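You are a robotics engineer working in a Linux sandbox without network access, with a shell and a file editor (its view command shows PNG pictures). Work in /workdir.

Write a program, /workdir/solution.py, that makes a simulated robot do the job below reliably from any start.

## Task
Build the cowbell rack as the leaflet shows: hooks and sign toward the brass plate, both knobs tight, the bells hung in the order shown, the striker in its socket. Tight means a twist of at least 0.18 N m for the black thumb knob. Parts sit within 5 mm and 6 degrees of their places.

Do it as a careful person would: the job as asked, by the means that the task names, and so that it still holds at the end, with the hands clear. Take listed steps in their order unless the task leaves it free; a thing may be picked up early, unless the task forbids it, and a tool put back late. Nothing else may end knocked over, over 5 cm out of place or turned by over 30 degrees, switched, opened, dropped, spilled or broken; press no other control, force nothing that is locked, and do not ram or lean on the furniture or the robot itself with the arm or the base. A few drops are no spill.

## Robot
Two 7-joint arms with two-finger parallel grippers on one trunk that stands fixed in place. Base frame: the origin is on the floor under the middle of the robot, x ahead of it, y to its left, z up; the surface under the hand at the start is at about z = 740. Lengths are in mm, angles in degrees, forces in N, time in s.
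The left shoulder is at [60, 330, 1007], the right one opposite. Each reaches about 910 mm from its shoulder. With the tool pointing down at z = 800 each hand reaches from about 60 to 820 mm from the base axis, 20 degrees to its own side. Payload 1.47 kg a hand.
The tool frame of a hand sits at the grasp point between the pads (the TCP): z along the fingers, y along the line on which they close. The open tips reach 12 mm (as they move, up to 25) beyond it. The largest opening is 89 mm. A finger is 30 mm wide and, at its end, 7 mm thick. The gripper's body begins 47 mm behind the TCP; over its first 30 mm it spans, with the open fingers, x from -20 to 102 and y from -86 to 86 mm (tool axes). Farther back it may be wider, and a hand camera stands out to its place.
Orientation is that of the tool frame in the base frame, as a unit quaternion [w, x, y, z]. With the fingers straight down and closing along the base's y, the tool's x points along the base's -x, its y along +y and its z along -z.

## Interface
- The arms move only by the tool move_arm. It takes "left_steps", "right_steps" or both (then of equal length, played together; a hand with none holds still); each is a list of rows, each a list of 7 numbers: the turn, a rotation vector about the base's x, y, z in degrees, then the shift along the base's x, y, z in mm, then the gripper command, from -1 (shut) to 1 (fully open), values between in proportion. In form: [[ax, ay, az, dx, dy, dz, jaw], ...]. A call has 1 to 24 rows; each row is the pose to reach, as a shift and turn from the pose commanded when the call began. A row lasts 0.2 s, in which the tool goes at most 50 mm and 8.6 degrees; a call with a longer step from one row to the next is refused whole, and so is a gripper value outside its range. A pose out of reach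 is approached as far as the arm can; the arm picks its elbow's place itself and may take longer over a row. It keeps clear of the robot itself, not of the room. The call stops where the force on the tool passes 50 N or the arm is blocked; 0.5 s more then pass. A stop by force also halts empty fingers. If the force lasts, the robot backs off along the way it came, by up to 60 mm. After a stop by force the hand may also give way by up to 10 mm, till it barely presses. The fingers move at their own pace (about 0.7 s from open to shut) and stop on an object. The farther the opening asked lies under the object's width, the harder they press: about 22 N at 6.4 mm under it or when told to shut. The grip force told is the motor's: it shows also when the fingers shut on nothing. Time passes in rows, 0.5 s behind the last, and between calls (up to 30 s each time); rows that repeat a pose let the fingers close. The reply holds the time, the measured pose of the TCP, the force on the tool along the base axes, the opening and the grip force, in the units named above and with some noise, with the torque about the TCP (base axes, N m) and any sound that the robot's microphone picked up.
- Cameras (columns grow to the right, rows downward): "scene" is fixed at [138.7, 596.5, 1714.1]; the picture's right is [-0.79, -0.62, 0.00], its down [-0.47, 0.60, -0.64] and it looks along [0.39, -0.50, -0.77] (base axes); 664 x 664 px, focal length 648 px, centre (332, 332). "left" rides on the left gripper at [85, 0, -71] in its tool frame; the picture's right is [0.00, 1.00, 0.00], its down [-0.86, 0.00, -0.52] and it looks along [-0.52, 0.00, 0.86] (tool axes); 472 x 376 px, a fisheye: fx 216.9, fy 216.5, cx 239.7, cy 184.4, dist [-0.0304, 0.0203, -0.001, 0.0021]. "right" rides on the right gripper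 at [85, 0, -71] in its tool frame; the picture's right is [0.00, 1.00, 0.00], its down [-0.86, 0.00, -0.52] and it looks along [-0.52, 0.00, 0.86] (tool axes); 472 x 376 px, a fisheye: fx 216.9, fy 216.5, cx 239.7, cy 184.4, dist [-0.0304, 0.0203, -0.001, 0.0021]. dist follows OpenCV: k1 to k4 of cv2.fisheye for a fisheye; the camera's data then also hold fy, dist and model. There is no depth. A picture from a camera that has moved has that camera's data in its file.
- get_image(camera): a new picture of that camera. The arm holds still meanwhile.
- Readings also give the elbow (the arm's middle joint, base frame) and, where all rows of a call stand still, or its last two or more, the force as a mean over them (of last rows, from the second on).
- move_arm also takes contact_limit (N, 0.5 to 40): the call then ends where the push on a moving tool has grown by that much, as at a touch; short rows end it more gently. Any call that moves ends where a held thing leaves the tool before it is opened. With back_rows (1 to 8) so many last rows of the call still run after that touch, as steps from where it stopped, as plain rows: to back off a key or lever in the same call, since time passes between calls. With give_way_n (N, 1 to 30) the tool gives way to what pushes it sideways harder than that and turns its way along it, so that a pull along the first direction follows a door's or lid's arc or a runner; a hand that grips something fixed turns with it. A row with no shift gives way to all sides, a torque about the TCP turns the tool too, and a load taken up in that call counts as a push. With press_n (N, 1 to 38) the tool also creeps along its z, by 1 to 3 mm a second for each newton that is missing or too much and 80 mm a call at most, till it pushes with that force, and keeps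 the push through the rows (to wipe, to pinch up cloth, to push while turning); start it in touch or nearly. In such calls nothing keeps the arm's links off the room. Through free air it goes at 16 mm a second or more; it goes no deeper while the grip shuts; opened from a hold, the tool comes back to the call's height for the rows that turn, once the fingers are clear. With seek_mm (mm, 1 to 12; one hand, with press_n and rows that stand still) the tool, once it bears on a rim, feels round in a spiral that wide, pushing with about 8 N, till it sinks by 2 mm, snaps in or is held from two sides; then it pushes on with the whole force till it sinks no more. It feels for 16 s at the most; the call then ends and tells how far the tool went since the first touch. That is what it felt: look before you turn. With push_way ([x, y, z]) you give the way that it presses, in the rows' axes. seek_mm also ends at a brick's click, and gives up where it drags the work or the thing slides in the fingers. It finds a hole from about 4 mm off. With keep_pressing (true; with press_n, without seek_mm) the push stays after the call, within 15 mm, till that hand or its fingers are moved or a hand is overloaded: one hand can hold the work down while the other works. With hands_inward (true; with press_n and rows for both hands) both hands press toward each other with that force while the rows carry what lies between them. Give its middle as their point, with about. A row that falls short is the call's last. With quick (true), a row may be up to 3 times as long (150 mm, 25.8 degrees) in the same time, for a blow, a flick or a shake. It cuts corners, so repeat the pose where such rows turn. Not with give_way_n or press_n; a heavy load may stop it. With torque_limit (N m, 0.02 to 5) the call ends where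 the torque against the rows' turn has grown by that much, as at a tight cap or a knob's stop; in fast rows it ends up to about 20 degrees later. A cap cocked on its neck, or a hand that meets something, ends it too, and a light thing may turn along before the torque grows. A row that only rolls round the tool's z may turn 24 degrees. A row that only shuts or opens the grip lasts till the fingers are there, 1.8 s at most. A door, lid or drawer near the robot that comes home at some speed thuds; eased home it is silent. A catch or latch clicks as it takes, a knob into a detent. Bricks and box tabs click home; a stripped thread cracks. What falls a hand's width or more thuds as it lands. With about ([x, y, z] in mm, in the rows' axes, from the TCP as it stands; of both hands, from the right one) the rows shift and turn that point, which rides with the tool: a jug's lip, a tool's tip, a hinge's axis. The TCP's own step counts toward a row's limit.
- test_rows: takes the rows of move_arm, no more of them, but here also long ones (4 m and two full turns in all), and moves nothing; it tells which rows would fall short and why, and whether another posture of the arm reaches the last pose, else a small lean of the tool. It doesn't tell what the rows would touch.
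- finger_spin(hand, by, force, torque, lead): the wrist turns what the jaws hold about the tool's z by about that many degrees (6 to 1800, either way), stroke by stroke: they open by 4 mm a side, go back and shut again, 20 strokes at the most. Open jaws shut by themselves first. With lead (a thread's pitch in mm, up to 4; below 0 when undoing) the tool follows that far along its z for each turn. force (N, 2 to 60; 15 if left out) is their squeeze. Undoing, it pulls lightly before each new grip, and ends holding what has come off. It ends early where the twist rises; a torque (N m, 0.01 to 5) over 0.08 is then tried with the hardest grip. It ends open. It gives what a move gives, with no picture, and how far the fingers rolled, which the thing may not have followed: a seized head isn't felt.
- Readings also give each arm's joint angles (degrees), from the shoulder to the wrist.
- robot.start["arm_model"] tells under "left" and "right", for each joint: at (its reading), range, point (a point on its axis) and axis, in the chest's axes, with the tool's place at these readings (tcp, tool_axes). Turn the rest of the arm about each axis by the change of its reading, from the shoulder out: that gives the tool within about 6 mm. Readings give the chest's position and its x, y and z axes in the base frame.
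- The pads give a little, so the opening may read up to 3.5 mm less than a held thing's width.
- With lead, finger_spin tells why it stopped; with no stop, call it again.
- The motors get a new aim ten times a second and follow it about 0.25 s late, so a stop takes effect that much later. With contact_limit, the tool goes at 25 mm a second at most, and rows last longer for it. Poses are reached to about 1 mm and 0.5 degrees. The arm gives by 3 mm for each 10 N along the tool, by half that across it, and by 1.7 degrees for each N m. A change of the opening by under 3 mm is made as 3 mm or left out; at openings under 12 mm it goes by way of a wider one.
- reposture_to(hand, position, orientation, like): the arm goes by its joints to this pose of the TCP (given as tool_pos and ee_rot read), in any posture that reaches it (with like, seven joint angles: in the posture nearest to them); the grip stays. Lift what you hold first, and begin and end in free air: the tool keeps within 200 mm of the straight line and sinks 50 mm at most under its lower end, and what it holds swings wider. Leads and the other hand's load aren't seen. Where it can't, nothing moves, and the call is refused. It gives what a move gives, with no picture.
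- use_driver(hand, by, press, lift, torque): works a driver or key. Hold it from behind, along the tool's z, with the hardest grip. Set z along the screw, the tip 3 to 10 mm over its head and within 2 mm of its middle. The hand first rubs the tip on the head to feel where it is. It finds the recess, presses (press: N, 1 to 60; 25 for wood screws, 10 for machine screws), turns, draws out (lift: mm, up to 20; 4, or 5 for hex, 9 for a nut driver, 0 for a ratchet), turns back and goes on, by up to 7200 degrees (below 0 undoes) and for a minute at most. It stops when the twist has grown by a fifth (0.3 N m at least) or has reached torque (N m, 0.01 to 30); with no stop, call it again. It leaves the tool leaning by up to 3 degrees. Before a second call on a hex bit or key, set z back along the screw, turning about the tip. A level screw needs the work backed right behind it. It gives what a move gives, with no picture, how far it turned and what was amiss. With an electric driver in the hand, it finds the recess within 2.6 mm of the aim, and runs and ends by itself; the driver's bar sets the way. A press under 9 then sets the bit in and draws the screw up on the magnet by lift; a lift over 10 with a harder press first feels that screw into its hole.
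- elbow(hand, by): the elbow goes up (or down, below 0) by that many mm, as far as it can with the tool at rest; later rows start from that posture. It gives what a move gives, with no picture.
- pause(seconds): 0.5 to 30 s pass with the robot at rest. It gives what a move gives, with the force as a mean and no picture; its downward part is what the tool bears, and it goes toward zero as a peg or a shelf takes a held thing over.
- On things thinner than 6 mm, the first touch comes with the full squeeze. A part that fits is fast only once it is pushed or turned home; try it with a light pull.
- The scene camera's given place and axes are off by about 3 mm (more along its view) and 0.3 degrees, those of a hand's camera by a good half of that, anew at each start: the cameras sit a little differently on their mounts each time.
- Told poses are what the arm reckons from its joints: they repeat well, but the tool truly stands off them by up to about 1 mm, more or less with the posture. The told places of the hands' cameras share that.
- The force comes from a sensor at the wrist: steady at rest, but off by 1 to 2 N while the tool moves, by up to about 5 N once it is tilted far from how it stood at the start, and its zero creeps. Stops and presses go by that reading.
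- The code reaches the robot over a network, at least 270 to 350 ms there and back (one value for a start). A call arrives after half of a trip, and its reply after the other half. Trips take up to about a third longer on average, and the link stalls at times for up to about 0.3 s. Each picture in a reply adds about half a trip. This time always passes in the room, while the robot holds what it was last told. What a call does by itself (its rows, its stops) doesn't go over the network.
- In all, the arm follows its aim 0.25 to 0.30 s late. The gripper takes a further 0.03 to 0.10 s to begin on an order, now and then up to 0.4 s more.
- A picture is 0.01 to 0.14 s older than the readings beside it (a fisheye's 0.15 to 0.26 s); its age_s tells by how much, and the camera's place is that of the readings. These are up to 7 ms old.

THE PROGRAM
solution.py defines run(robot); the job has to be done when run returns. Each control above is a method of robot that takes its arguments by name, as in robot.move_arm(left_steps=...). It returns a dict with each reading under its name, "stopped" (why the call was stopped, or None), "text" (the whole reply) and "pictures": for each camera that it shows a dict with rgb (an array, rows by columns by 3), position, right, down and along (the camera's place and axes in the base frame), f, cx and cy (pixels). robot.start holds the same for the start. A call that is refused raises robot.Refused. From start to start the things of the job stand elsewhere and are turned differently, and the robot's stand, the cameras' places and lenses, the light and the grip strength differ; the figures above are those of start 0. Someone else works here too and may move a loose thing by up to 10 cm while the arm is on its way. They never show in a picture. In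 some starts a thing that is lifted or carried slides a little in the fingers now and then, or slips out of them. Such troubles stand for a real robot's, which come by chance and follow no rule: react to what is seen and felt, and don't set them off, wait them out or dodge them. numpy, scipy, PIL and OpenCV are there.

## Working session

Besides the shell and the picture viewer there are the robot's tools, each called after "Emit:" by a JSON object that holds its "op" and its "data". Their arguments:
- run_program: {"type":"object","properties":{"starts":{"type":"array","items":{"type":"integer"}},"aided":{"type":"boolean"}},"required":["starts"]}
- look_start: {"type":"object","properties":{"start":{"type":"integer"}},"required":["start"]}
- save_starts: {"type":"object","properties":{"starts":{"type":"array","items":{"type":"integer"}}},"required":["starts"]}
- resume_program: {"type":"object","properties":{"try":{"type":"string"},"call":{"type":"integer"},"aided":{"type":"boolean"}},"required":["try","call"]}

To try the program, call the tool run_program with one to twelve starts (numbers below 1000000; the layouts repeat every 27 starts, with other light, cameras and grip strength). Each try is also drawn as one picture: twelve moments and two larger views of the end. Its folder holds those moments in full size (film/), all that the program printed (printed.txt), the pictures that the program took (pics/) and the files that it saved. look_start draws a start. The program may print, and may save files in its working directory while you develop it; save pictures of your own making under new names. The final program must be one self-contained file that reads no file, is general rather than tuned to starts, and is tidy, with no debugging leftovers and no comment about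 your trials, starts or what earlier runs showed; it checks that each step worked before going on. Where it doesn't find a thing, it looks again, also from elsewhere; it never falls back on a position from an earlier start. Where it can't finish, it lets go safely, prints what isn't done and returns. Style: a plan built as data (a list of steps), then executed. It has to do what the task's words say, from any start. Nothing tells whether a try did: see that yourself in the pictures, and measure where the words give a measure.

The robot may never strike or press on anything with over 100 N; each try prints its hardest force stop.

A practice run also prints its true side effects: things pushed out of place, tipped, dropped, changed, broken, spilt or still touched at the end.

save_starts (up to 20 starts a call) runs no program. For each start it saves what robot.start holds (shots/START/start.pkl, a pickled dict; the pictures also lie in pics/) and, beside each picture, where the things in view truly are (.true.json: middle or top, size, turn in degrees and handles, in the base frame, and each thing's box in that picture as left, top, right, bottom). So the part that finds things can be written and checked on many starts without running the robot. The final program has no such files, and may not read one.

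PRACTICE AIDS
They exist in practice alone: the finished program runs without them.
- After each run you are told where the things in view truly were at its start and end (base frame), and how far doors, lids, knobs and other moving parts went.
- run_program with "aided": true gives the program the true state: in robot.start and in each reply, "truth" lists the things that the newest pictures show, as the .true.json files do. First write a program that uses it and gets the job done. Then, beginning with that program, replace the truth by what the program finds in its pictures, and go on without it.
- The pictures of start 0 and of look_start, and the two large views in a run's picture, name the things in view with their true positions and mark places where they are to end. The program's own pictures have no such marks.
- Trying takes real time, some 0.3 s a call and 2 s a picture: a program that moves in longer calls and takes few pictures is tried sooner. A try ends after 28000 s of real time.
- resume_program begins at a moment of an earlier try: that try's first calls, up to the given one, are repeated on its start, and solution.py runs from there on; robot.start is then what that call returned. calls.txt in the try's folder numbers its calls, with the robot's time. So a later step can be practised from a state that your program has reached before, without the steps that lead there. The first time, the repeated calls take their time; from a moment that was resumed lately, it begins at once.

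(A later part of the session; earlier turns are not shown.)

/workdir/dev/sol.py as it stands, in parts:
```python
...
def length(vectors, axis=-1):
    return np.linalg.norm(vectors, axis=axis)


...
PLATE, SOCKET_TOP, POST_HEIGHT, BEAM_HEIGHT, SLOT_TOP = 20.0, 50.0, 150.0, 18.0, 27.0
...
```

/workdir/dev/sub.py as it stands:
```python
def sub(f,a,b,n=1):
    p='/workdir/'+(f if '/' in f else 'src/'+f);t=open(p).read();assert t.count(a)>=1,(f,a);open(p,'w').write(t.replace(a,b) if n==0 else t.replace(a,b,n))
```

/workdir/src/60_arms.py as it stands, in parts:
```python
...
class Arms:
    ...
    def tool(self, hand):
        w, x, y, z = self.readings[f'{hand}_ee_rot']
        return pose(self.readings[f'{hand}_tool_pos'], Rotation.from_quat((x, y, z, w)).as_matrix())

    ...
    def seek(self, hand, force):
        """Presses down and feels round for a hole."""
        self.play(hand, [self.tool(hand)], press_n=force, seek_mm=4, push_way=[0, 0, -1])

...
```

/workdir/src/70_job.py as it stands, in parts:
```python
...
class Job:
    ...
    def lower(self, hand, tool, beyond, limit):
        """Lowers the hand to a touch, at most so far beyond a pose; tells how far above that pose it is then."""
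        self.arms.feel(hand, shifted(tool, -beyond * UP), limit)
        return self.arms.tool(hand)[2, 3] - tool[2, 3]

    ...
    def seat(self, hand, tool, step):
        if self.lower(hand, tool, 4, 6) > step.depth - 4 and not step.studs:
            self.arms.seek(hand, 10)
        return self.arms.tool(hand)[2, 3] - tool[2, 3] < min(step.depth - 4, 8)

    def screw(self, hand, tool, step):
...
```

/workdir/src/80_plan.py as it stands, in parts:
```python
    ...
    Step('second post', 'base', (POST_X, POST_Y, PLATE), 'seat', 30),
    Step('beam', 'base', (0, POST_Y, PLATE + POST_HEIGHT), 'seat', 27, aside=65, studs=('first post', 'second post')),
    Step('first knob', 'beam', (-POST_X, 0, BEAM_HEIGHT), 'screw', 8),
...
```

```bash
cd /workdir; cat src/30_robot.py src/60_arms.py src/55_sliding.py
```

```text
# ---------------------------------------------------------------------------------------------------- robot model

UPPER_ARM, FOREARM, FOREARM_BEND, WRIST_BACK, WRIST_OFFSET = 297.7, 351.2, 12.75, 247.0, 76.0
STRETCH, MOST_ROLL, MOST_LEAN, FULL_OPENING = 636.0, 150.0, 61.0, 88.9
CAMERA = pose((85, 0, -70.5), np.array([[0, -0.856, -0.517], [1, 0, 0], [0, -0.517, 0.856]]))


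def shoulder(hand):
    return np.array([60.0, 330.0 * SIDE[hand], 1007.0])


def fingertip(opening):
    """How far the fingers reach beyond the TCP."""
    return 25 - 13 * (opening / FULL_OPENING) ** 2


def tool_axes(yaw, lean=(0, 0, 0)):
    """The fingers down and the camera's side toward the yaw, then leaned by a level rotation vector."""
    return turn(lean) @ turn(np.multiply.outer(yaw, UP)) @ np.diag([1.0, -1.0, -1.0])


def stance_of(hand, tool):
    """A pose of the tool as x, y, z, yaw and lean; the yaw counts on from where the wrist is untwisted."""
    lean = swing(-UP, tool[:3, 2])
    wound = bearing(tool[:3, 3] - shoulder(hand)) + Postures(hand, tool[None]).roll[0]
    return np.r_[tool[:3, 3], wound + wrap(bearing(turn(-lean) @ tool[:3, 0]) - wound), lean[:2]]


def tools_at(stances):
    return pose(stances[..., :3], tool_axes(stances[..., 3], stances[..., [4, 5, 5]] * (1, 1, 0)))


def backed(tools, by):
    """Poses of the tool, drawn back along the fingers."""
    return shifted(tools, -tools[..., :3, 2] * np.asarray(by)[..., None])


@lru_cache(maxsize=None)
def gripper(opening, shut=None):
    """The hand's shape in the tool's frame; with `shut`, all that its fingers sweep in closing to that width."""
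    inner, outer, tip = (shut or opening) / 2, opening / 2, fingertip(shut or opening)
    spans = [((-24, 28), (-52, 52), (-78, -45)), ((-39, 39), (-52, 52), (-180, -78)),
             ((-59, -39), (-18, 18), (-124, -76)), ((70, 110), (-17, 17), (-102, -60)), ((39, 70), (-8, 8), (-128, -92))]
    for side in (-1, 1):
        spans += [((-15.5, 15.5), (side * inner, side * (outer + 12)), (tip - 40, tip)),
                  ((-15, 15), (side * inner, side * (outer + 30)), (tip - 54, tip - 40)),
                  ((-15, 15), (side * inner, side * min(87, outer + 52)), (-82, tip - 54))]
    return Shape([box('black', np.ptp(x) / 2, np.ptp(y) / 2, *z, (np.mean(x), np.mean(y))) for x, y, z in spans])


@lru_cache(maxsize=None)
def fingers(opening):
    """The fingers' shape as their own camera sees them."""
    solids, inner, tip = [], opening / 2, fingertip(opening)
    for side in (-1, 1):
        solids += [box('black', 15, 5.5, tip - 42, tip, (0, side * (inner + 5))),
                   ('black', ring(15, 11, tip - 34, (0, side * (inner + 11))),
                    ring(16, 32, tip - 64, (0, side * (inner + 28))))]
    return Shape(solids)


class Postures:
    """How an arm stands, with its elbow up, at many poses of its tool."""

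    def __init__(self, hand, tools):
        self.tools, x, z = tools, tools[:, :3, 0], tools[:, :3, 2]
        back = tools[:, :3, 3] - WRIST_BACK * z - shoulder(hand)
        forearm = unit(unit(back * (1, 1, 0)) - 0.2 * UP)
        for _ in range(4):
            self.outward = unit(forearm - dot(forearm, z)[:, None] * z)
            wrist = back - WRIST_OFFSET * self.outward
            span, level = length(wrist), unit(wrist * (1, 1, 0))
            bend = np.arccos(np.clip((span ** 2 + FOREARM ** 2 - UPPER_ARM ** 2) / (2 * span * FOREARM), -1, 1))
            slope = (np.arcsin(wrist[:, 2] / span) - bend)[:, None]
            forearm = level * np.cos(slope - np.radians(FOREARM_BEND)) + UP * np.sin(slope - np.radians(FOREARM_BEND))
        self.wrist, self.along = wrist + shoulder(hand), level * np.cos(slope) + UP * np.sin(slope)
        self.roll = np.degrees(np.arctan2(dot(np.cross(x, self.outward), z), dot(x, self.outward)))
        self.span, self.lean, self.pitch = span, angle_between(z, -UP), angle_between(forearm, z)
        self.nearness = length(wrist[:, :2])

    def slack(self):
        """How far each posture is inside the arm's limits, in mm or degrees; below zero outside."""
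        return np.min([STRETCH - self.span, self.nearness - 130, self.tools[:, 0, 3] - 240,
                       MOST_ROLL - abs(self.roll), self.pitch - 14, MOST_LEAN - self.lean], 0)

    def strain(self):
        """What the postures cost: an upright tool and an arm that is neither stretched nor twisted are best."""
        return (self.lean + 0.015 * self.lean ** 2 + 0.1 * abs(self.roll)
                + 0.7 * (self.span - 590).clip(0) + 4 * (30 - self.pitch).clip(0))

    def boxes(self, shape, held=None):
        """The boxes of the wrist, the forearm, the hand's shape and a held thing's boxes, in the base frame."""
        z, across = self.tools[:, :3, 2], unit(np.cross(UP, self.along))
        wrist = pose(self.wrist + 38 * self.outward + 12 * z,
                     np.stack([self.outward, np.cross(z, self.outward), z], -1))
        forearm = pose(self.wrist - self.along * 160, np.stack([self.along, across, np.cross(self.along, across)], -1))
        frames, halves = (np.concatenate(both) for both in zip(shape.boxes, held)) if held else shape.boxes
        return (np.concatenate([wrist[:, None], forearm[:, None], self.tools[:, None] @ frames], 1),
                np.vstack([(80, 62, 56), (200, 70, 50), halves]))


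def clearance(moving, fixed, enough=25.0):
    """For each of many sets of boxes, about how far it is from the fixed boxes; `enough` at most."""
    (frames, halves), (others, other_halves) = moving, fixed
    if len(frames) > 300:
        return np.concatenate([clearance((part, halves), fixed, enough) for part in np.array_split(frames, 2)])
    centres = frames[:, :, :3, 3].reshape(-1, 3)
    reach = np.tile(length(halves), len(frames)) + enough
    result = np.full(len(frames), float(enough))
    pairs = [np.flatnonzero(np.all(abs((centres - other[:3, 3]) @ other[:3, :3]) - half < reach[:, None], 1))
             for other, half in zip(others, other_halves)]
    i, j = np.concatenate(pairs), np.repeat(np.arange(len(others)), [len(p) for p in pairs])
    a, b, first, second = halves[i % len(halves)], other_halves[j], frames.reshape(-1, 4, 4)[i, :3], others[j, :3]
    axes = first[:, :, :3].transpose(0, 2, 1) @ second[:, :, :3]
    apart = np.einsum('nij,ni->nj', first[:, :, :3], second[:, :, 3] - first[:, :, 3])
    spread = abs(axes)
    room = np.maximum((abs(apart) - a - np.einsum('nij,nj->ni', spread, b)).max(1),
                      (abs(np.einsum('nij,ni->nj', axes, apart)) - b - np.einsum('nij,ni->nj', spread, a)).max(1))
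    i, a, b, axes, apart, spread, room = (values[room < enough] for values in (i, a, b, axes, apart, spread, room))
    p, q = [1, 2, 0], [2, 0, 1]
    crossed = (abs(apart[:, q, None] * axes[:, p] - apart[:, p, None] * axes[:, q])
               - a[:, p, None] * spread[:, q] - a[:, q, None] * spread[:, p]
               - b[:, None, p] * spread[:, :, q] - b[:, None, q] * spread[:, :, p])
    sines = np.sqrt(np.maximum(1 - axes ** 2, 1e-9))
    crossed = np.where(sines > 0.05, crossed / sines, -np.inf).max((1, 2), initial=-np.inf)
    np.minimum.at(result, i // len(halves), np.maximum(room, crossed))
    return result


def boxes_of(placed):
    """The boxes of several (shape, pose) pairs."""
    return (np.concatenate([frame @ shape.boxes[0] for shape, frame in placed]),
            np.concatenate([shape.boxes[1] for shape, _ in placed]))
# ---------------------------------------------------------------------------------------------------- the arms

class Arms:
    """The robot, moved by poses of its tools. `aims` are the commanded poses, from which the rows count."""

    def __init__(self, robot):
        self.robot, self.readings = robot, robot.start
        self.aims = {hand: self.tool(hand) for hand in HANDS}
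        self.jaws = dict.fromkeys(HANDS, FULL_OPENING)
        self.mounts = {hand: Mount() for hand in HANDS}

    def call(self, arm, control, **arguments):
        """Works a control of an arm, and tells why it stopped early, if it did."""
        try:
            self.readings = getattr(self.robot, control)(**arguments)
        except self.robot.Refused as refusal:
            raise Trouble(f'{control} was refused: {refusal}') from None
        self.aims[arm] = self.tool(arm)
        return self.readings['stopped'] or ''

    def tool(self, hand):
        w, x, y, z = self.readings[f'{hand}_ee_rot']
        return pose(self.readings[f'{hand}_tool_pos'], Rotation.from_quat((x, y, z, w)).as_matrix())

    def width(self, hand):
        return self.readings[f'{hand}_grip_width']

    def parked(self, hand):
        return max(gap(self.tool(hand), PARK[hand])) < 5

    def look(self, hand):
        picture = self.robot.get_image(camera=hand)['pictures'][hand]
        return View(picture, self.mounts[hand], [(fingers(round(self.width(hand))), self.tool(hand), 1.0)])

    def play(self, hand, tools, **options):
        """One call that takes the tool through the poses and lets it come to rest."""
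        aim, tools = self.aims[hand], np.array([*tools, tools[-1]])
        rows = np.c_[turn_of(tools[:, :3, :3] @ aim[:3, :3].T), tools[:, :3, 3] - aim[:3, 3],
                     np.full(len(tools), min(2 * self.jaws[hand] / FULL_OPENING - 1, 1))]
        stopped = self.call(hand, 'move_arm', **{f'{hand}_steps': rows.tolist()}, **options)
        if 'left the tool' in stopped:
            raise Trouble(f'a part slipped out of the {hand} hand')
        if not stopped and 'press_n' not in options:
            self.aims[hand] = tools[-1]
        return stopped

    def way(self, hand, goal):
        """The tool's stance and its change on the shortest way to a pose."""
        start = stance_of(hand, self.tool(hand))
        change = stance_of(hand, goal) - start
        change[3] = wrap(change[3])
        return start, change

    def move(self, hand, goal):
        """Moves straight through free air, setting off and arriving softly, and corrects what it misses by."""
        distance, angle = gap(self.aims[hand], goal)
        for _ in range(3 if distance > 0.3 or angle > 0.1 else 0):
            start, change = self.way(hand, goal)
            count = 1 + int(max(length(change[:3]) / 28, (abs(change[3]) + length(change[4:])) / 5))
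            shares = (1 - np.cos(np.arange(1, count + 1) * np.pi / count)) / 2
            if self.play(hand, tools_at(start + shares[:, None] * change)):
                raise Trouble(f'the {hand} arm was stopped on its way')
            distance, angle = gap(self.tool(hand), goal)
            arrived = distance < 1.6 and angle < 0.7
            self.aims[hand] = between(goal, self.tool(hand), 0.3 if arrived else 1)
            if arrived:
                break
        if distance > 5 or angle > 3:
            raise Trouble(f'the {hand} arm fell short')

    def travel(self, hand, stances):
        for start, end in zip(stances, stances[1:]):
            change = end - start
            count = 1 + int(max(length(change[:3]) / 560, (abs(change[3]) + length(change[4:])) / 98))
            for stance in np.linspace(start, end, count + 1)[1:]:
                self.move(hand, tools_at(stance))

    def feel(self, hand, goal, limit):
        """Moves slowly toward a pose until the tool meets so many newtons; tells how far it stays from it."""
        start, change = self.way(hand, goal)
        count = min(1 + int(length(change[:3]) / 4), 22)
        self.play(hand, tools_at(np.linspace(start, start + change, count + 1)[1:]), contact_limit=limit)
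        return gap(self.tool(hand), goal)[0]

    def seek(self, hand, force):
        """Presses down and feels round for a hole."""
        self.play(hand, [self.tool(hand)], press_n=force, seek_mm=4, push_way=[0, 0, -1])

    def spin(self, hand, degrees, **options):
        """Turns the held knob along its thread."""
        return self.call(hand, 'finger_spin', hand=hand, by=degrees, force=20, lead=float(np.sign(degrees)), **options)

    def set_jaws(self, hand, opening):
        self.jaws[hand] = opening
        self.play(hand, [self.tool(hand)])

    def straighten(self, hand):
        """Takes the arm, which is high up and free, to its parking pose with the elbow up and nothing wound."""
        x, y, z, w = Rotation.from_matrix(PARK[hand][:3, :3]).as_quat()
        self.call(hand, 'reposture_to', hand=hand, position=PARK[hand][:3, 3].tolist(), orientation=[w, x, y, z],
                  like=[-24, -35, 0, 130, 0, 85, -24])

    def wound(self, hand):
        """Whether the arm has drifted far from its plain posture."""
        joints = self.readings[f'{hand}_joint angles']
        return max(abs(joints[0]), abs(joints[2]), abs(joints[4])) > 100
# ---------------------------------------------------------------------------------------------------- sliding the base

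def buildable(scene, base):
    """Whether the hands reach every place of the rack with ease if the base stands at this pose."""
    bare = Scene({'base': base, 'leaflet': scene.things['leaflet'], 'holder': scene.things['holder']}, scene.table)
    stages = sorted(bare.stages(), key=lambda stage: not stage[1].spun)
    return all(any(effort < 125 for effort in stage.efforts(step.part, station, check))
               for check in (False, True) for step, station, stage in stages)


def hemmed_in(scene):
    """The loose parts that the rack would make hard to get at."""
    for step, _, stage in scene.stages():
        source = Station(scene.things[step.part], 45 * UP[None])
        if min(stage.efforts(step.part, source)) > max(min(scene.efforts(step.part, source)) + 30, 130):
            yield step.part


def pulled(base, first, second, drift):
    """The base's pose when its ends have come so far toward the robot, straight across it or drifting aside."""
    way = turn(drift * UP) @ base[:3, 1] * -np.sign(base[0, 1])
    a, b = carry(base, [(-POST_X, 0, 0), (POST_X, 0, 0)]) + np.outer((first, second), way)
    return standing(*(a + b) / 2, bearing(b - a))


def slide_goal(scene):
    """The nearest pose of the base at which the rack can be built, and the poses that it passes on the way."""
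    base, shape = scene.things['base'], KINDS['base'].shape
    fixtures = boxes_of([(KINDS[name].shape, scene.things[name]) for name in ('leaflet', 'holder')])
    pulls = [(a, b, drift) for a, b in product(range(0, 300, 15), repeat=2) for drift in (0, -20, 20) if abs(a - b) < 110]
    for a, b, drift in sorted(pulls, key=lambda pull: max(pull[:2]) + 0.5 * min(pull[:2]) + 2 * abs(pull[2])):
        way = np.array([pulled(base, share * (a + 12), share * (b + 12), drift) for share in np.linspace(0, 1, 9)])
        room = clearance((way[:, None] @ shape.boxes[0], shape.boxes[1]), fixtures)
        if (room.min() > min(room[0] - 1, 12) and inside(scene.table, carry(way[-1], shape.corners)).min() > 0
                and buildable(scene, pulled(base, a, b, drift))):
            return way
    raise Trouble('there is no place in reach for the base')


def stroke(scene, goal):
    """The next pull toward the goal, with shut fingers behind a socket or the plate: hand, first and last pose."""
    base, fingers_at = scene.things['base'], gripper(4).edges[0]
    side = np.sign(base[0, 1])
    behind = side * base[:3, 1]
    ends = np.array([(-POST_X, 0, 0), (POST_X, 0, 0)])
    needs = carry(goal, ends) - carry(base, ends)
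    end = np.argmax(needs @ -behind)
    pull = unit(needs[end] * (1, 1, 0)) * min(length(needs[end]), np.ptp(needs @ behind) + 45, 90)
    hooks = (((ends[end, 0], POST_Y + side * 15.3, SOCKET_TOP), PLATE), ((ends[end, 0] * 0.9, side * 62, PLATE), 0))
    options = []
    for hand, (edge, floor), yaw, lean, share in product(HANDS, hooks, range(0, 360, 90), range(0, 56, 5), (1, 0.5)):
        edge = carry(base, edge)
        axes = tool_axes(bearing(behind) + yaw, lean * unit(np.cross(edge - shoulder(hand), UP)))
        points = fingers_at @ axes.T
        height = TABLE + floor + 5 - points[:, 2].min()
        low = points[points[:, 2] + height < edge[2] + 2]
        at = edge + (5 - (low @ behind).min()) * behind - (low @ base[:3, 0]).mean() * base[:3, 0]
        first = pose((*at[:2], height), axes)
        last = shifted(first, share * pull - 5 * behind)
        postures = Postures(hand, np.array([first, shifted(first, 45 * UP), last, shifted(last, 45 * UP)]))
        if postures.slack().min() > 0:
            boxes = postures.boxes(gripper(4))
            room = min(clearance(boxes, scene.obstacles(hand), 14)[:2].min(),
                       clearance(boxes, scene.obstacles(hand, 'base'), 14).min())
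            if room > 2.5:
                options.append((postures.strain().max() + 25 * (yaw % 180 > 0) - 5 * room - 80 * share, hand, first, last))
    if not options:
        raise Trouble('no hand can get behind the base')
    return min(options, key=lambda option: option[0])[1:]
```

```bash
cd /workdir; cat src/50_planning.py; cat dev/wrap.py
```

```text
# ---------------------------------------------------------------------------------------------------- planning

PARK = {hand: pose((330, 450 * SIDE[hand], 1070), tool_axes(0)) for hand in HANDS}
WAY_HEIGHT, RELAY_COST = TABLE + 95, 130.0
STANCE_SCALE = np.array([1, 1, 1, 2.5, 3, 3])

# Where on the pads a pinch may lie, along the tool's x and z, and what that costs.
PAD_SPOTS = ((0, 10, 0), (0, 18.5, 8), (-7, 18.5, 25), (7, 18.5, 25), (-9, 21, 60), (9, 21, 60))


@dataclass(eq=False)
class Grasp:
    """A way to hold a thing: the tool's pose in its frame, how far the fingers must back off to clear it, and
    the least room that the hand needs beside other things."""
    frame: np.ndarray
    pinch: Pinch
    back: float
    cost: float = 0.0
    room: float = 2.0

    @property
    def centred(self):
        """Whether the tool's axis is the thing's."""
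        return length(self.frame[:2, 3]) < 2 and self.frame[2, 2] < -0.998


@dataclass(eq=False)
class Hold:
    name: str
    hand: str
    grasp: Grasp

    @property
    def boxes(self):
        """The held thing's boxes in the tool's frame."""
        return boxes_of([(KINDS[self.name].shape, inverse(self.grasp.frame))])


@dataclass(eq=False)
class Station:
    """A pose at which a thing is taken or left, the shifts by which it comes clear, and if it is spun there."""
    frame: np.ndarray
    way: np.ndarray
    cost: float = 0.0
    spun: bool = False


@dataclass(eq=False)
class Leg:
    """One carry, between poses of the thing that are twins of the stations'."""
    hand: str
    grasp: Grasp
    start: np.ndarray
    end: np.ndarray
    target: Station


@lru_cache(maxsize=None)
def grasps_of(kind):
    grasps, boxes = [], kind.shape.boxes
    for pinch in kind.pinches:
        options = []
        for side, angle, (aside, depth, cost) in product((1, -1), range(0, 360, 10), PAD_SPOTS):
            y = side * np.eye(3)[pinch.axis]
            z = turn(angle * y) @ np.roll(y, 1)
            frame = pose(pinch.centre, np.c_[np.cross(y, z), y, z]) @ pose((-aside, 0, -depth))
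            points = carry(inverse(frame), kind.shape.edges[0])
            back = 37 - points[abs(points[:, 0]) < 28, 2].min(initial=0)
            options.append(Grasp(frame, pinch, back, pinch.cost + cost))
        frames, halves = gripper(pinch.opening, pinch.width + 6).boxes
        room = clearance((np.array([grasp.frame for grasp in options])[:, None] @ frames, halves), boxes)
        grasps += [grasp for grasp, free in zip(options, room > 2.5) if free and grasp.back < 125]
    return grasps


def cheapest_chain(costs, grasp_costs, station_costs, targets):
    """The cheapest carries from the first station to a target, as (from, to, grasp), and their cost."""
    best, chains = np.r_[0, np.full(len(costs) - 1, np.inf)], [[]] * len(costs)
    for _ in range(4):
        taken = best[:, None] + costs
        origins, totals = taken.argmin(0), taken.min(0) + grasp_costs + costs + station_costs[:, None]
        chains = [chains[origins[g]] + [(origins[g], to, g)] if totals[to, g] < best[to] else chains[to]
                  for to, g in enumerate(totals.argmin(1))]
        best = np.minimum(best, totals.min(1))
    end = 1 + np.argmin(best[1:1 + targets])
    return chains[end], best[end]


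class Scene:
    """The things' poses and the table's bounds, and what a hand can do among them while the other is parked."""

    def __init__(self, things, table):
        self.things, self.table, self.dead_ends = things, table, []
        self.random = np.random.default_rng(0)

    def obstacles(self, hand, *leave_out):
        middle, (depth, width) = self.table.mean(0), np.ptp(self.table, axis=0) / 2
        room = [box(None, depth + 10, width + 10, TABLE - 60, TABLE, middle)]
        room += [box(None, depth + 150, 50, TABLE, TABLE + 300, middle + (0, side * (width + 80))) for side in (-1, 1)]
        room += [box(None, 90, 90, TABLE, TABLE + 300, shoulder(arm)) for arm in HANDS]
        things = [(KINDS[name].shape, frame) for name, frame in without(self.things, *leave_out).items()]
        frames, halves = boxes_of([(Shape(room), np.eye(4)), *things])
        idle = HANDS[hand == 'left']
        arm, arm_halves = Postures(idle, PARK[idle][None]).boxes(gripper(FULL_OPENING))
        return np.concatenate([frames, arm[0]]), np.concatenate([halves, arm_halves + 25])

    def grasp_costs(self, hand, name, grasps, station, check=True):
        """What each grasp costs at a station, with the twin that suits it best; `check` looks for collisions too."""
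        tools = (station.frame @ KINDS[name].twins)[:, None] @ np.array([grasp.frame for grasp in grasps])
        costs = np.full(tools.shape[:2], np.inf)
        suited = [not station.spun or grasp.centred for grasp in grasps]
        twin, index = np.nonzero((-tools[..., 2, 2] > np.cos(np.radians(MOST_LEAN))) & suited)
        tools, (backs, needs) = tools[twin, index], np.array([(grasp.back, grasp.room) for grasp in grasps])[index].T
        stops = np.stack([tools, backed(tools, backs), *(shifted(tools, shift) for shift in station.way)])
        postures = Postures(hand, stops.reshape(-1, 4, 4))
        strain = np.where(postures.slack() > 0, postures.strain(), np.inf).reshape(stops.shape[:2]).max(0)
        for dead_end in (tool for arm, tool in self.dead_ends if arm == hand):
            strain += 150 * np.any(length(((stops - dead_end) @ np.diag([60, 60, 60, 1])), (-2, -1)) < 40, 0)
        obstacles = self.obstacles(hand, name) if check else None
        for pinch in KINDS[name].pinches if check else ():
            chosen = np.isfinite(strain) & np.array([grasp.pinch is pinch for grasp in grasps])[index]
            shape = gripper(pinch.opening, pinch.width)
            room = clearance(Postures(hand, stops[:, chosen].reshape(-1, 4, 4)).boxes(shape), obstacles, 14)
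            room = room.reshape(len(stops), -1).min(0)
            overhead = clearance(Postures(hand, shifted(stops[1, chosen], 45 * UP)).boxes(shape), obstacles, 14)
            strain[chosen] += np.where(room > needs[chosen], 2.5 * (14 - room) + 3 * (14 - overhead), np.inf)
        costs[twin, index] = strain
        return costs.min(0), costs.argmin(0)

    def efforts(self, name, station, check=True):
        """What it costs each hand, the nearer one first, to hold a thing at a station in the best way."""
        grasps = grasps_of(KINDS[name])
        for hand in sorted(HANDS, key=lambda hand: -SIDE[hand] * station.frame[1, 3]):
            yield np.min(self.grasp_costs(hand, name, grasps, station, check)[0] + [grasp.cost for grasp in grasps])

    def stages(self):
        """Each step with its station, and the scene as it will be when the step begins."""
        things = dict(self.things)
        for step in PLAN:
            station = step.station(things)
            yield step, station, Scene(dict(things), self.table)
            things[step.part] = station.frame

    def carry_plan(self, name, source, targets, hold=None, doubt=0.0):
        """The first leg of the best way to bring a thing to a target, if need be by putting it down in between.

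        `hold` tells how it is held, if it is; `doubt` shuffles the choice after a failure.
        """
        kind = KINDS[name]
        grasps = grasps_of(kind) + ([hold.grasp] if hold else [])
        own = np.tile([grasp.cost for grasp in grasps], 2) + self.random.uniform(0, doubt, 2 * len(grasps))
        stations, known, checked = [source, *targets], {}, set()
        if hold:
            for arm, hand in enumerate(HANDS):
                held = (np.arange(len(grasps)) == len(grasps) - 1) & (hand == hold.hand)
                known[0, arm] = np.where(held, 0, np.inf), np.zeros(len(grasps), int)
            checked = set(known)
        for relayed in (False, True):
            stations += self.relays(name) if relayed else []
            for i, arm in product(range(len(stations)), range(2)):
                if (i, arm) not in known:
                    known[i, arm] = self.grasp_costs(HANDS[arm], name, grasps, stations[i], False)
            extra = np.array([station.cost for station in stations]) + self.random.uniform(0, doubt, len(stations))
            while True:
                costs = np.array([np.r_[known[i, 0][0], known[i, 1][0]] for i in range(len(stations))])
                chain, total = cheapest_chain(costs, own, extra, len(targets))
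                unchecked = {(i, g // len(grasps)) for *ends, g in chain for i in ends} - checked
                for i, arm in unchecked:
                    known[i, arm] = self.grasp_costs(HANDS[arm], name, grasps, stations[i])
                checked |= unchecked
                if not unchecked:
                    break
            if chain and (relayed or total < RELAY_COST + 60):
                arm, g = divmod(chain[0][2], len(grasps))
                ends = [stations[i].frame @ kind.twins[known[i, arm][1][g]] for i in chain[0][:2]]
                return Leg(HANDS[arm], grasps[g], *ends, stations[chain[0][1]])
        raise Trouble(f'no hand can bring the {name} to its place')

    def relays(self, name, keep_out=None):
        """Good places to put a thing down at, on the table or on the base, but not on the points to keep out of."""
        kind, cells = KINDS[name], grid(self.table, 5)
        size = len(np.unique(cells[:, 1])), len(np.unique(cells[:, 0]))
        solids = [carry(frame, np.vstack(rings)) for other, frame in without(self.things, name).items()
                  for _, *rings in KINDS[other].shape.solids] + ([] if keep_out is None else [keep_out])
        levels = {TABLE: inside(self.table, cells) > 20}
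        if keep_out is None and 'base' in self.things:
            levels[TABLE + PLATE - 0.8] = inside(PLATE_BOUNDS, carry(inverse(self.things['base']), cells)) > 0
        rooms = []
        for level, free in levels.items():
            free = np.uint8(free).reshape(size)
            for solid in solids:
                if solid[:, 2].max() > level + 0.6:
                    cv2.fillConvexPoly(free, cv2.convexHull(np.int32(np.rint((solid[:, :2] - self.table[0]) / 5))), 0)
            rooms.append(5 * cv2.distanceTransform(free, cv2.DIST_L2, 5))
        spots = np.concatenate([cells[::3] * (1, 1, 0) + level * UP for level in levels])
        far = [(length((spots - shoulder(hand))[:, :2]) - 600).clip(0) for hand in HANDS]
        near = 0.03 * length(spots - self.things[name][:3, 3]) + 0.3 * (450 - spots[:, 0]).clip(0)
        stations = []
        for rest in kind.rests[:kind.stands]:
            for yaw in np.arange(0, 360 / kind.folds if abs(rest[2, 2]) > 0.99 else 360, 30 - 15 * (name == 'beam')):
                frame = standing(0, 0, 0, yaw) @ rest
                outline = carry(frame, kind.shape.edges[0][::len(kind.shape.edges[0]) // 60])
                pixels = (cells[::3, None, :2] + outline[:, :2] - self.table[0]) / 5
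                room = np.concatenate([View.pick(image, pixels).min(1) for image in rooms])
                crowded = np.where(room > 12, (55 - room).clip(0), np.inf)
                for best in {np.argmin(crowded + near + 0.4 * reach) for reach in (*far, sum(far))}:
                    if np.isfinite(crowded[best]):
                        stations.append(Station(shifted(frame, spots[best]), 30 * UP[None], RELAY_COST + crowded[best]))
        return stations

    def route(self, hand, start, goal, opening, hold=None):
        """Stances by way of which the tool goes from one pose to another, up first and clear of everything."""
        obstacles, shape, load = self.obstacles(hand, hold and hold.name), gripper(opening), hold and hold.boxes
        ends = np.array([stance_of(hand, start), stance_of(hand, goal)])

        def margins(stances):
            postures = Postures(hand, tools_at(stances))
            frames, halves = boxes = postures.boxes(shape, load)
            lowest = (frames[..., 2, 3] - dot(abs(frames[..., 2, :3]), halves)).min(1)
            return np.c_[clearance(boxes, obstacles), postures.slack(), lowest - WAY_HEIGHT]

        def free(stances, room):
            away = (stances[:, None] - ends) * STANCE_SCALE
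            gains = np.dstack([0.15 * length(away), 0.05 * length(away), 2 * length(away[..., :2]).clip(35) - 70])
            return np.all(margins(stances) >= (at_ends - 2 + gains).min(1).clip(None, (room, 0, 0)), 1)

        at_ends = margins(ends)
        raised = [np.r_[end[:3] + rise * UP + inward * unit((shoulder(hand) - end[:3]) * (1, 1, 0)), end[3:]]
                  for end in ends for rise in (35, 70, 120, 190) for inward in (0, 30)]
        for count, spread, room in ((30, 0.6, 18), (90, 1.2, 18), (90, 0.4, 8), (120, 1, 5)):
            loose = ends[0] + self.random.uniform(-0.2, 1.2, (6 * count, 1)).clip(0, 1) * (ends[1] - ends[0])
            loose += self.random.normal(size=loose.shape) * spread * np.array([100, 100, 0, 50, 15, 15])
            loose[:, 2] = self.random.uniform(WAY_HEIGHT, 1150, len(loose))
            nodes = np.vstack([raised, loose])
            nodes = np.vstack([ends, nodes[free(nodes, room)][:count + len(raised)]])
            lengths, tried = length((nodes[:, None] - nodes) * STANCE_SCALE) + 60, set()
            while True:
                before = dijkstra(lengths, indices=1, return_predecessors=True)[1]
                path = [0]
                while path[-1] > 1 or len(path) == 1:
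                    path.append(before[path[-1]])
                if path[-1] < 0:
                    break
                for a, b in set(zip(path, path[1:])) - tried:
                    tried.add((a, b))
                    if not free(np.linspace(nodes[a], nodes[b], int(lengths[a, b] / 10)), room).all():
                        lengths[a, b] = lengths[b, a] = np.inf
                if np.isfinite(lengths[path[:-1], path[1:]]).all():
                    return nodes[path]
        raise Trouble(f'the {hand} hand finds no clear way')

    def vantages(self, point, distance, tools, seen_from, subject, hold):
        """Hands and poses, best first, from which a camera sees a point well and not as it was seen before."""
        leans = [(0, 0, 0), *(turn(way * UP)[:, 0] * lean for way in range(0, 360, 45) for lean in (20, 40))]
        axes = np.array([tool_axes(yaw, lean) for yaw in range(0, 360, 20) for lean in leans])
        sights, options = axes @ CAMERA[:3, 2], []
        for (hand, tool), span in product(tools.items(), (distance, 1.3 * distance, 1.7 * distance)):
            eyes = point - span * sights
            postures = Postures(hand, pose(eyes - axes @ CAMERA[:3, 3], axes))
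            costs = (0.4 * postures.strain() + abs(angle_between(sights, -UP) - 35) + 60 * span / distance
                     + 0.06 * length(postures.tools[:, :3, 3] - tool[:3, 3]) + 0.1 * length(turn_of(axes @ tool[:3, :3].T))
                     + sum(2 * (55 - angle_between(eyes - point, eye - point)).clip(0) for eye in seen_from)
                     + 25 * (gap(tool, PARK[hand])[0] < 5)
                     + 150 * hidden(point, eyes, screens_of(without(self.things, subject, hold and hold.name))))
            fine = (postures.slack() > 8) & (postures.tools[:, 2, 3] > TABLE + 70)
            boxes = postures.boxes(gripper(FULL_OPENING), hold and hold.boxes)
            fine &= clearance(boxes, self.obstacles(hand, hold and hold.name)) >= 25
            options += [(cost, hand, frame) for cost, frame in zip(costs[fine], postures.tools[fine])]
        return [option[1:] for option in sorted(options, key=lambda option: option[0])]
"""Development harness: logs what the program does to log.txt, and saves views."""
import sol,time,pickle,traceback,numpy as np,cv2,functools
from sol import *
from data import truth_of,draw
np.set_printoptions(suppress=True,precision=1,linewidth=200)
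CAP=650;LOG=None;T0=time.time();JOB=[None];N=[0,0];TRUTH={};REC=[]
def log(*a):
    global LOG
    if LOG is None: LOG=open('log.txt','w')
    print(f'[{N[0]} {time.time()-T0:.0f}s]',*a,file=LOG,flush=True)
def P(F): return f'{F[:3,3]} {turn_of(F)}'
class Spy:
    def __init__(s,r): s.r=r;s.start=r.start;s.Refused=r.Refused
    def __getattr__(s,k):
        def f(**a):
            if N[0]>CAP: raise RuntimeError('cap')
            out=getattr(s.r,k)(**a);N[0]+=1
            if k=='get_image': s.truth=out.get('truth');REC.append(dict(call=N[0],hand=a['camera'],pic=out['pictures'][a['camera']],truth=s.truth));return out
            s.text=out.get('text')
            h=a.get('hand') or ('left' if 'left_steps' in a else 'right');o={k:v for k,v in a.items() if 'steps' not in k and k not in('hand','position','orientation','like')}
            if o or out['stopped'] or out.get('heard') or k!='move_arm':
                log('   ',k,h,o,np.array(out[h+'_tool_pos']),'F',out[h+'_wrist_force'],'T',out.get(h+'_torque'),'w',out[h+'_grip_width'],(out['stopped'] or '')[:150],out.get('heard') or '',{k:v for k,v in out.items() if not k.startswith(('left','right','chest')) and k not in('t','text','stopped','pictures','truth','heard')} or '')
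            return out
        return f
def patch(obj,name,after=None,before=None):
    f=getattr(obj,name)
    @functools.wraps(f)
    def g(*a,**k):
        if before: before(*a,**k)
        r=f(*a,**k)
        if after: after(r,*a,**k)
        return r
    setattr(obj,name,g)
def tr(name,F):
    t=getattr(JOB[0].arms.robot,'truth',None)
    if not t: return ''
    key=name.split()[0] if 'bell' in name else name.split()[-1]
    c=[x for x in t if key in x['name'].split()]
    if not c: return ''
    m=carry(F,KINDS[name].shape.middle);x=min(c,key=lambda x:length(m-x['centre']))
    return f"| truth d{np.array(x['centre'])-m} yaw {x['yaw']} tilt {x['tilt']}"
def looked(v,arms,hand):
    j=JOB[0];REC[-1].update(tool=arms.tool(hand),width=arms.width(hand),mount=v.mount.error.copy(),things=dict(j.things),hold=j.hold and (j.hold.name,j.hold.grasp.frame),table=j.scene.table)
def tracked(r,views,guess,things,table):
    d=r[0]@inverse(guess.frame);log('  track',guess.name,len(views),f'{r[1]:.2f}',P(r[0]),'moved',carry(r[0],guess.shape.middle)-carry(guess.frame,guess.shape.middle),turn_of(d),tr(guess.name,r[0]))
    if N[0]>30: cv2.imwrite(f'o{N[0]:03d}_{guess.name.replace(" ","_")}.jpg',np.hstack([draw(v,{**things,guess.name:r[0]},1.5,only=[guess.name]) for v in views[-2:]])[...,::-1])
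patch(sol.Arms,'look',looked);patch(sol,'track',tracked)
patch(sol,'search',lambda r,v,n,*a:log('  search',n,len(v),f'{r[1]:.2f}',P(r[0]),tr(n,r[0])))
patch(sol.Job,'__init__',lambda r,j,rb:JOB.__setitem__(0,j))
patch(sol.Scene,'carry_plan',lambda l,s,n,src,tg,hold=None,doubt=0:log(' plan',n,'held' if hold else '',l.hand,'pinch',l.grasp.pinch.centre,'from',stance_of(l.hand,l.start@l.grasp.frame),'to',stance_of(l.hand,l.end@l.grasp.frame),'' if l.target in tg else 'RELAY'))
patch(sol,'stroke',lambda r,*a:log(' stroke',r[0],stance_of(r[0],r[1]),(r[2]-r[1])[:2,3]))
patch(sol,'slide_goal',lambda r,*a:log('slide',P(r[0]),'->',P(r[-1])))
patch(sol.Job,'build',before=lambda j,s:log('STEP',s.part));patch(sol.Job,'review',before=lambda j:log('STEP review'));patch(sol.Job,'move_aside',before=lambda j,n,k:log('ASIDE',n))
patch(sol.Job,'find',before=lambda j,n:log(' FIND',n))
patch(sol.Arms,'straighten',before=lambda a,h:log(' straighten',h,a.readings[h+'_joint angles']))
patch(sol.Job,'misfit',lambda r,j,s:log(' misfit',s.part,f'{r:.2f}',P(inverse(j.things[s.bearer])@j.things[s.part])))
def held(r,j,step=None):
    n=j.hold.name;log('  hold',n,tr(n,j.things[n]),*((step.bearer,tr(step.bearer,j.things[step.bearer])) if step else ()),'mount',j.arms.mounts[j.hold.hand].error*[1,1,1,10,10,10])
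patch(sol.Job,'measure_hold',held)
VIEWS=[None]
patch(sol,'fit',before=lambda v,*a,**k:VIEWS.__setitem__(0,v))
def inspected(r,j,s,v):
    n=s.part;VIEWS[0]=v;log('  inspect',n,r,f'{agreement(VIEWS[0],n,j.things[n],j.things):.2f}',tr(n,j.things[n]))
    cv2.imwrite(f'i{N[0]:03d}_{n.replace(" ","_")}.jpg',np.hstack([draw(v,j.things,1.5,only=[n,s.bearer]) for v in VIEWS[0][-2:]])[...,::-1])
patch(sol.Job,'bears_out',inspected)
patch(sol.Trouble,'__init__',lambda r,e,*a:log('TROUBLE',*a,[ (np.array(JOB[0].arms.readings[h+'_tool_pos']),JOB[0].arms.readings[h+'_joint angles'],JOB[0].arms.width(h)) for h in HANDS if not JOB[0].arms.parked(h)],(getattr(JOB[0].arms.robot,'text','') or '')[:300].replace('\n',' ') if 'short' in a[0] else ''))
_route=sol.Scene.route
def route(s,*a):
    try: return _route(s,*a)
    except Trouble:
        pickle.dump((dict(s.things),s.table,a),open(f'route{N[0]}.pkl','wb'));raise
sol.Scene.route=route
def run(robot,fn=None):
    try: (fn or sol.run)(Spy(robot))
    except Exception: log(traceback.format_exc());print('CRASH')
    log('END',JOB[0].built,'t',JOB[0].arms.readings['t'])
    pickle.dump(REC,open('rec.pkl','wb'))
```

```bash
cd /workdir; cat > /tmp/e.py <<'E'
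import sys;sys.path.insert(0,'dev')
from sub import sub
sub('src/70_job.py','''        if self.lower(hand, tool, 4, 6) > step.depth - 4 and not step.studs:
            self.arms.seek(hand, 10)
        return self.arms.tool(hand)[2, 3] - tool[2, 3] < min(step.depth - 4, 8)
''','''        if self.lower(hand, tool, 4, 6) > step.depth - 4:
            self.arms.seek(hand, 10)
        return self.arms.tool(hand)[2, 3] - tool[2, 3] < min(step.depth - 4, 8)

    def thread(self, hand, tool, step):
        """Lowers the beam over both studs. If one end stays on top of its stud, the wrist feels the beam tip."""
        unloaded = self.arms.torque(hand)
        if self.lower(hand, tool, 8 - step.depth, 3) > step.depth - 5:
            return False
        return length(self.arms.torque(hand) - unloaded) < 0.18 and self.lower(hand, tool, 4, 6) < 5
''')
sub('src/60_arms.py','''    def parked(self''','''    def torque(self, hand):
        return np.array(self.readings[f'{hand}_torque'])

    def parked(self''')
sub('src/80_plan.py',"PLATE + POST_HEIGHT), 'seat'","PLATE + POST_HEIGHT), 'thread'")
E
python /tmp/e.py; python build.py; cat dev/par.sh; cat dev/mock.py | cut -c1-240
```

```text
1848 lines
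#!/bin/bash
# usage: par.sh script a b c ... : splits the arguments over two processes
s=$1; shift; n=$(( ($#+1)/2 )); export OMP_NUM_THREADS=1 OPENBLAS_NUM_THREADS=1
python $s "${@:1:$n}" > /tmp/a.txt 2>&1 & python $s "${@:$((n+1))}" > /tmp/b.txt 2>&1; wait; cat /tmp/a.txt /tmp/b.txt
"""Kinematic stand-in for the robot: python mock.py layout[:drop-name:rest] ..."""
import os,sys,time
from data import *
import wrap as W, sol
TONE=dict(table=(0,0,0),slate=(.15,.21,-.35),black=(.1,.1,-1.),white=(.13,.11,.5),wood=(.45,-.4,-.1),yellow=(.45,-1.4,-.25),red=(1.6,-.15,-.9),green=(-1.1,-.45,-.8),paper=(.15,.1,.5));TONE[None]=(.15,.15,.2)
def rgb(c):
    a,b,l=np.array(TONE[c])+(-.17,-.12,4.8);g=l-(a+b)/3;return np.exp([g+a,g,g+b])-10
L0=pickle.load(open('/workdir/runs/014_start0/log.pkl','rb'))[0][1]['pictures']['right']
V0=View(L0,Mount(),[]);rows,cols=np.indices((376,472));x=(cols+.5-L0['cx'])/L0['f'];y=(rows+.5-L0['cy'])/L0['fy']
an=np.interp(np.hypot(x,y),V0.spread(np.linspace(0,1.5,80)),np.linspace(0,1.5,80));RAYS=np.dstack([unit(np.dstack([x,y]))*np.sin(an)[...,None],np.cos(an)]).reshape(-1,3).astype('f4')
def render(cam,placed,tb):
    d=RAYS@cam[:3,:3].T.astype('f4');e=cam[:3,3];t=(e[2]-TABLE)/np.maximum(-d[:,2],1e-3);im=np.where((inside(tb,e+d*t[:,None])>0)[:,None],rgb('table'),(60,80,130))
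    for sh,F in placed:
        B=inverse(F);eye=carry(B,e)
        for (c,lo,hi),pl in zip(sh.solids,sh.faces):
            p=np.vstack([lo,hi]);m=p.mean(0);r=length(p-m).max();v=carry(F,m)-e;D=length(v)
            i=np.flatnonzero(d@(v/D).astype('f4')>(np.sqrt(1-(r/D)**2) if D>r else -1))
            rate=d[i]@F[:3,:3]@pl[:,:3].T;cr=(pl[:,3]-pl[:,:3]@eye)/np.where(rate==0,1e-9,rate);en=np.where(rate<0,cr,-1e9);k=en.argmax(1);en=en.max(1)
            ok=(en>0)&(en<np.where(rate>=0,cr,1e9).min(1))&(en<t[i]);i=i[ok];t[i]=en[ok];n=pl[k[ok],:3]
            col=np.where(((n[:,1]<-.9)&bool(sh.front))[:,None],rgb(sh.front or c),rgb(c));im[i]=col*(.85+.4*(n@F[:3,:3].T@unit((.5,.35,.8))))[:,None]
    im=cv2.GaussianBlur(im.reshape(376,472,3),(0,0),.7)+np.random.normal(size=(376,472,1))*1.5
    return im.clip(0,255).astype('u1')
class Mock:
    class Refused(Exception): pass
    def __init__(s,n,drop=None,rest=0):
        s.T,s.tb=world(n);s.tool={h:PARK[h].copy() for h in HANDS};s.w={h:88.9 for h in HANDS};s.held=None;s.t=0;s.drop=drop;s.rest=int(rest);s.rng=np.random.default_rng(n)
        if n==1: s.T['leaflet']=standing(1075,0,740,-90)
        s.mount={h:twist(s.rng.normal(size=6)*[1.5,1.5,1.5,.2,.2,.2]) for h in HANDS};s.start=s.reply()
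    def reply(s,stopped=None):
        r=dict(stopped=stopped,t=round(s.t))
        for h in HANDS: r.update({h+'_tool_pos':s.tool[h][:3,3].tolist(),h+'_ee_rot':Rotation.from_matrix(s.tool[h][:3,:3]).as_quat(scalar_first=True).tolist(),h+'_grip_width':s.w[h],h+'_joint angles':[0]*7,h+'_wrist_force':[0,0,0]})
        return r
    def get_image(s,camera):
        c=s.tool[camera]@CAMERA;u,_,v=np.linalg.svd(c[:3,:3]);c[:3,:3]=u@v
        im=render(c@s.mount[camera],[(KINDS[n].shape,f) for n,f in s.T.items()]+[(fingers(round(s.w[camera])),s.tool[camera])],s.tb)
        return dict(pictures={camera:dict(L0,rgb=im,position=c[:3,3],right=c[:3,0],down=c[:3,1],along=c[:3,2])},truth=[dict(name=n,centre=carry(f,KINDS[n].shape.middle),yaw=round(turn_of(f)[2]),tilt=0) for n,f in s.T.items()])
    def reposture_to(s,hand,**k): s.tool[hand]=PARK[hand].copy();return s.reply()
    def finger_spin(s,hand,**k):
        if k['by']<0:
            n=s.held[0];s.T[n][2,3]+=6;s.tool[hand][2,3]+=6;return s.reply('off')
        n=s.held[0];s.held=None;s.w[hand]=42;dz=928-s.T[n][2,3];s.T[n][2,3]+=dz;s.tool[hand][2,3]+=dz;s.t+=150
        return s.reply('the twist at the wrist rose to the torque asked for')
    def floor(s,n):
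        F=s.T[n];low=carry(F,KINDS[n].shape.corners)[:,2].min();p=carry(inverse(s.T['base']),carry(F,KINDS[n].shape.core))
        if 'bell' in n and low>800: return 1
        if low>880 and n in('beam','sign','first knob','second knob'): return low-{'beam':910,'sign':928}.get(n,934)
        return low-(759.6 if inside(PLATE_BOUNDS,p)>0 else 740)
    def move_arm(s,left_steps=None,right_steps=None,**o):
        h='left' if left_steps else 'right';R=np.array(left_steps or right_steps);assert len(R)<=24,len(R);s.t+=.2*len(R)+.8
        Q=turn(np.vstack([[0,0,0],R[:,:3]]));assert length(np.diff(np.vstack([[0,0,0],R[:,3:6]]),axis=0)).max()<=50 and length(turn_of(Q[1:]@Q[:-1].transpose(0,2,1))).max()<=8.6,'long row'
        T0=s.tool[h].copy();want=(R[-1,6]+1)*44.45;stop=None
        for r in R:
            old=s.tool[h];s.tool[h]=pose(T0[:3,3]+r[3:6],turn(r[:3])@T0[:3,:3]);P=Postures(h,s.tool[h][None])
            if P.span[0]>648 or abs(P.roll[0])>170: W.log('MOCK out of reach',P.span,P.roll)
            if s.held and s.held[1]==h:
                n=s.held[0];s.T[n]=s.tool[h]@s.held[2];f=s.floor(n)
                if f<0 and o.get('contact_limit'): s.tool[h][2,3]-=f;s.T[n][2,3]-=f;stop='the force on the tool changed';break
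                if n==s.drop and s.T[n][2,3]>830:
                    s.drop=None;s.held=None;s.w[h]=0;k=KINDS[n]
                    for _ in range(200):
                        F=standing(*(s.T[n][:2,3]+s.rng.normal(size=2)*70),740,s.rng.uniform(0,360))@k.rests[s.rest]
                        if inside(s.tb,F[:3,3])>60 and clearance(((F@k.shape.boxes[0])[None],k.shape.boxes[1]),boxes_of([(KINDS[m].shape,f) for m,f in without(s.T,n).items()]))[0]>3: break
                    s.T[n]=F;return s.reply('the held thing left the tool')
            if s.w[h]<3 and o.get('contact_limit')==25:
                B=s.T['base'];d=(s.tool[h]-old)[:3,3]@B[:3,1]*-np.sign(B[0,1])*.9;s.T['base']=pulled(B,*((d,0) if carry(inverse(B),old[:3,3])[0]<0 else (0,d)),0)
            else:
                c=clearance(P.boxes(gripper(max(4,round(s.w[h])))),boxes_of([(KINDS[m].shape,f) for m,f in without(s.T,s.held and s.held[0]).items()]))[0]
                if c<0: W.log('MOCK collision',round(c,1),s.tool[h][:3,3])
        if s.held and s.held[1]==h:
            if want>s.w[h]: s.held=None;s.w[h]=want
        elif want<1 and s.w[h]>3:
            s.w[h]=0
            for n,F in s.T.items():
                for p in KINDS[n].pinches:
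                    c=carry(inverse(s.tool[h])@F,p.centre)
                    if abs(c[0])<14 and abs(c[1])<9 and -5<c[2]<25 and not s.held and (KINDS[n].folds>2 or abs(F[:3,p.axis]@s.tool[h][:3,1])>.9):
                        s.T[n]=shifted(F,-c[1]*s.tool[h][:3,1]);s.held=(n,h,inverse(s.tool[h])@s.T[n]);s.w[h]=p.width-1
        else: s.w[h]=want
        return s.reply(stop)
if __name__=='__main__':
    for a in sys.argv[1:]:
        d=f'/workdir/mock/{a.replace(" ","_")}';os.system(f'rm -rf {d};mkdir -p {d}');os.chdir(d);W.LOG=None;W.N[0]=0;W.REC.clear();t0=W.T0=time.time()
        p=a.replace('_',' ').split(':');m=Mock(int(p[0]),*p[1:]);W.run(m);t=open('log.txt').read();os.remove('rec.pkl')
        print(a,len(W.JOB[0].built),'calls',W.N[0],'sim',round(m.t),'cpu',round(time.time()-t0),'MB',__import__('resource').getrusage(0).ru_maxrss//1000,{k:t.count(k) for k in('TROUBLE','RELAY','FIND','stroke','MOCK','ASIDE') if k in t},flu
        if 0: print('   mount err',[np.r_[(e:=inverse(m.mount[h])@twist(W.JOB[0].arms.mounts[h].error))[:3,3],turn_of(e)*10].round(1) for h in HANDS])
```

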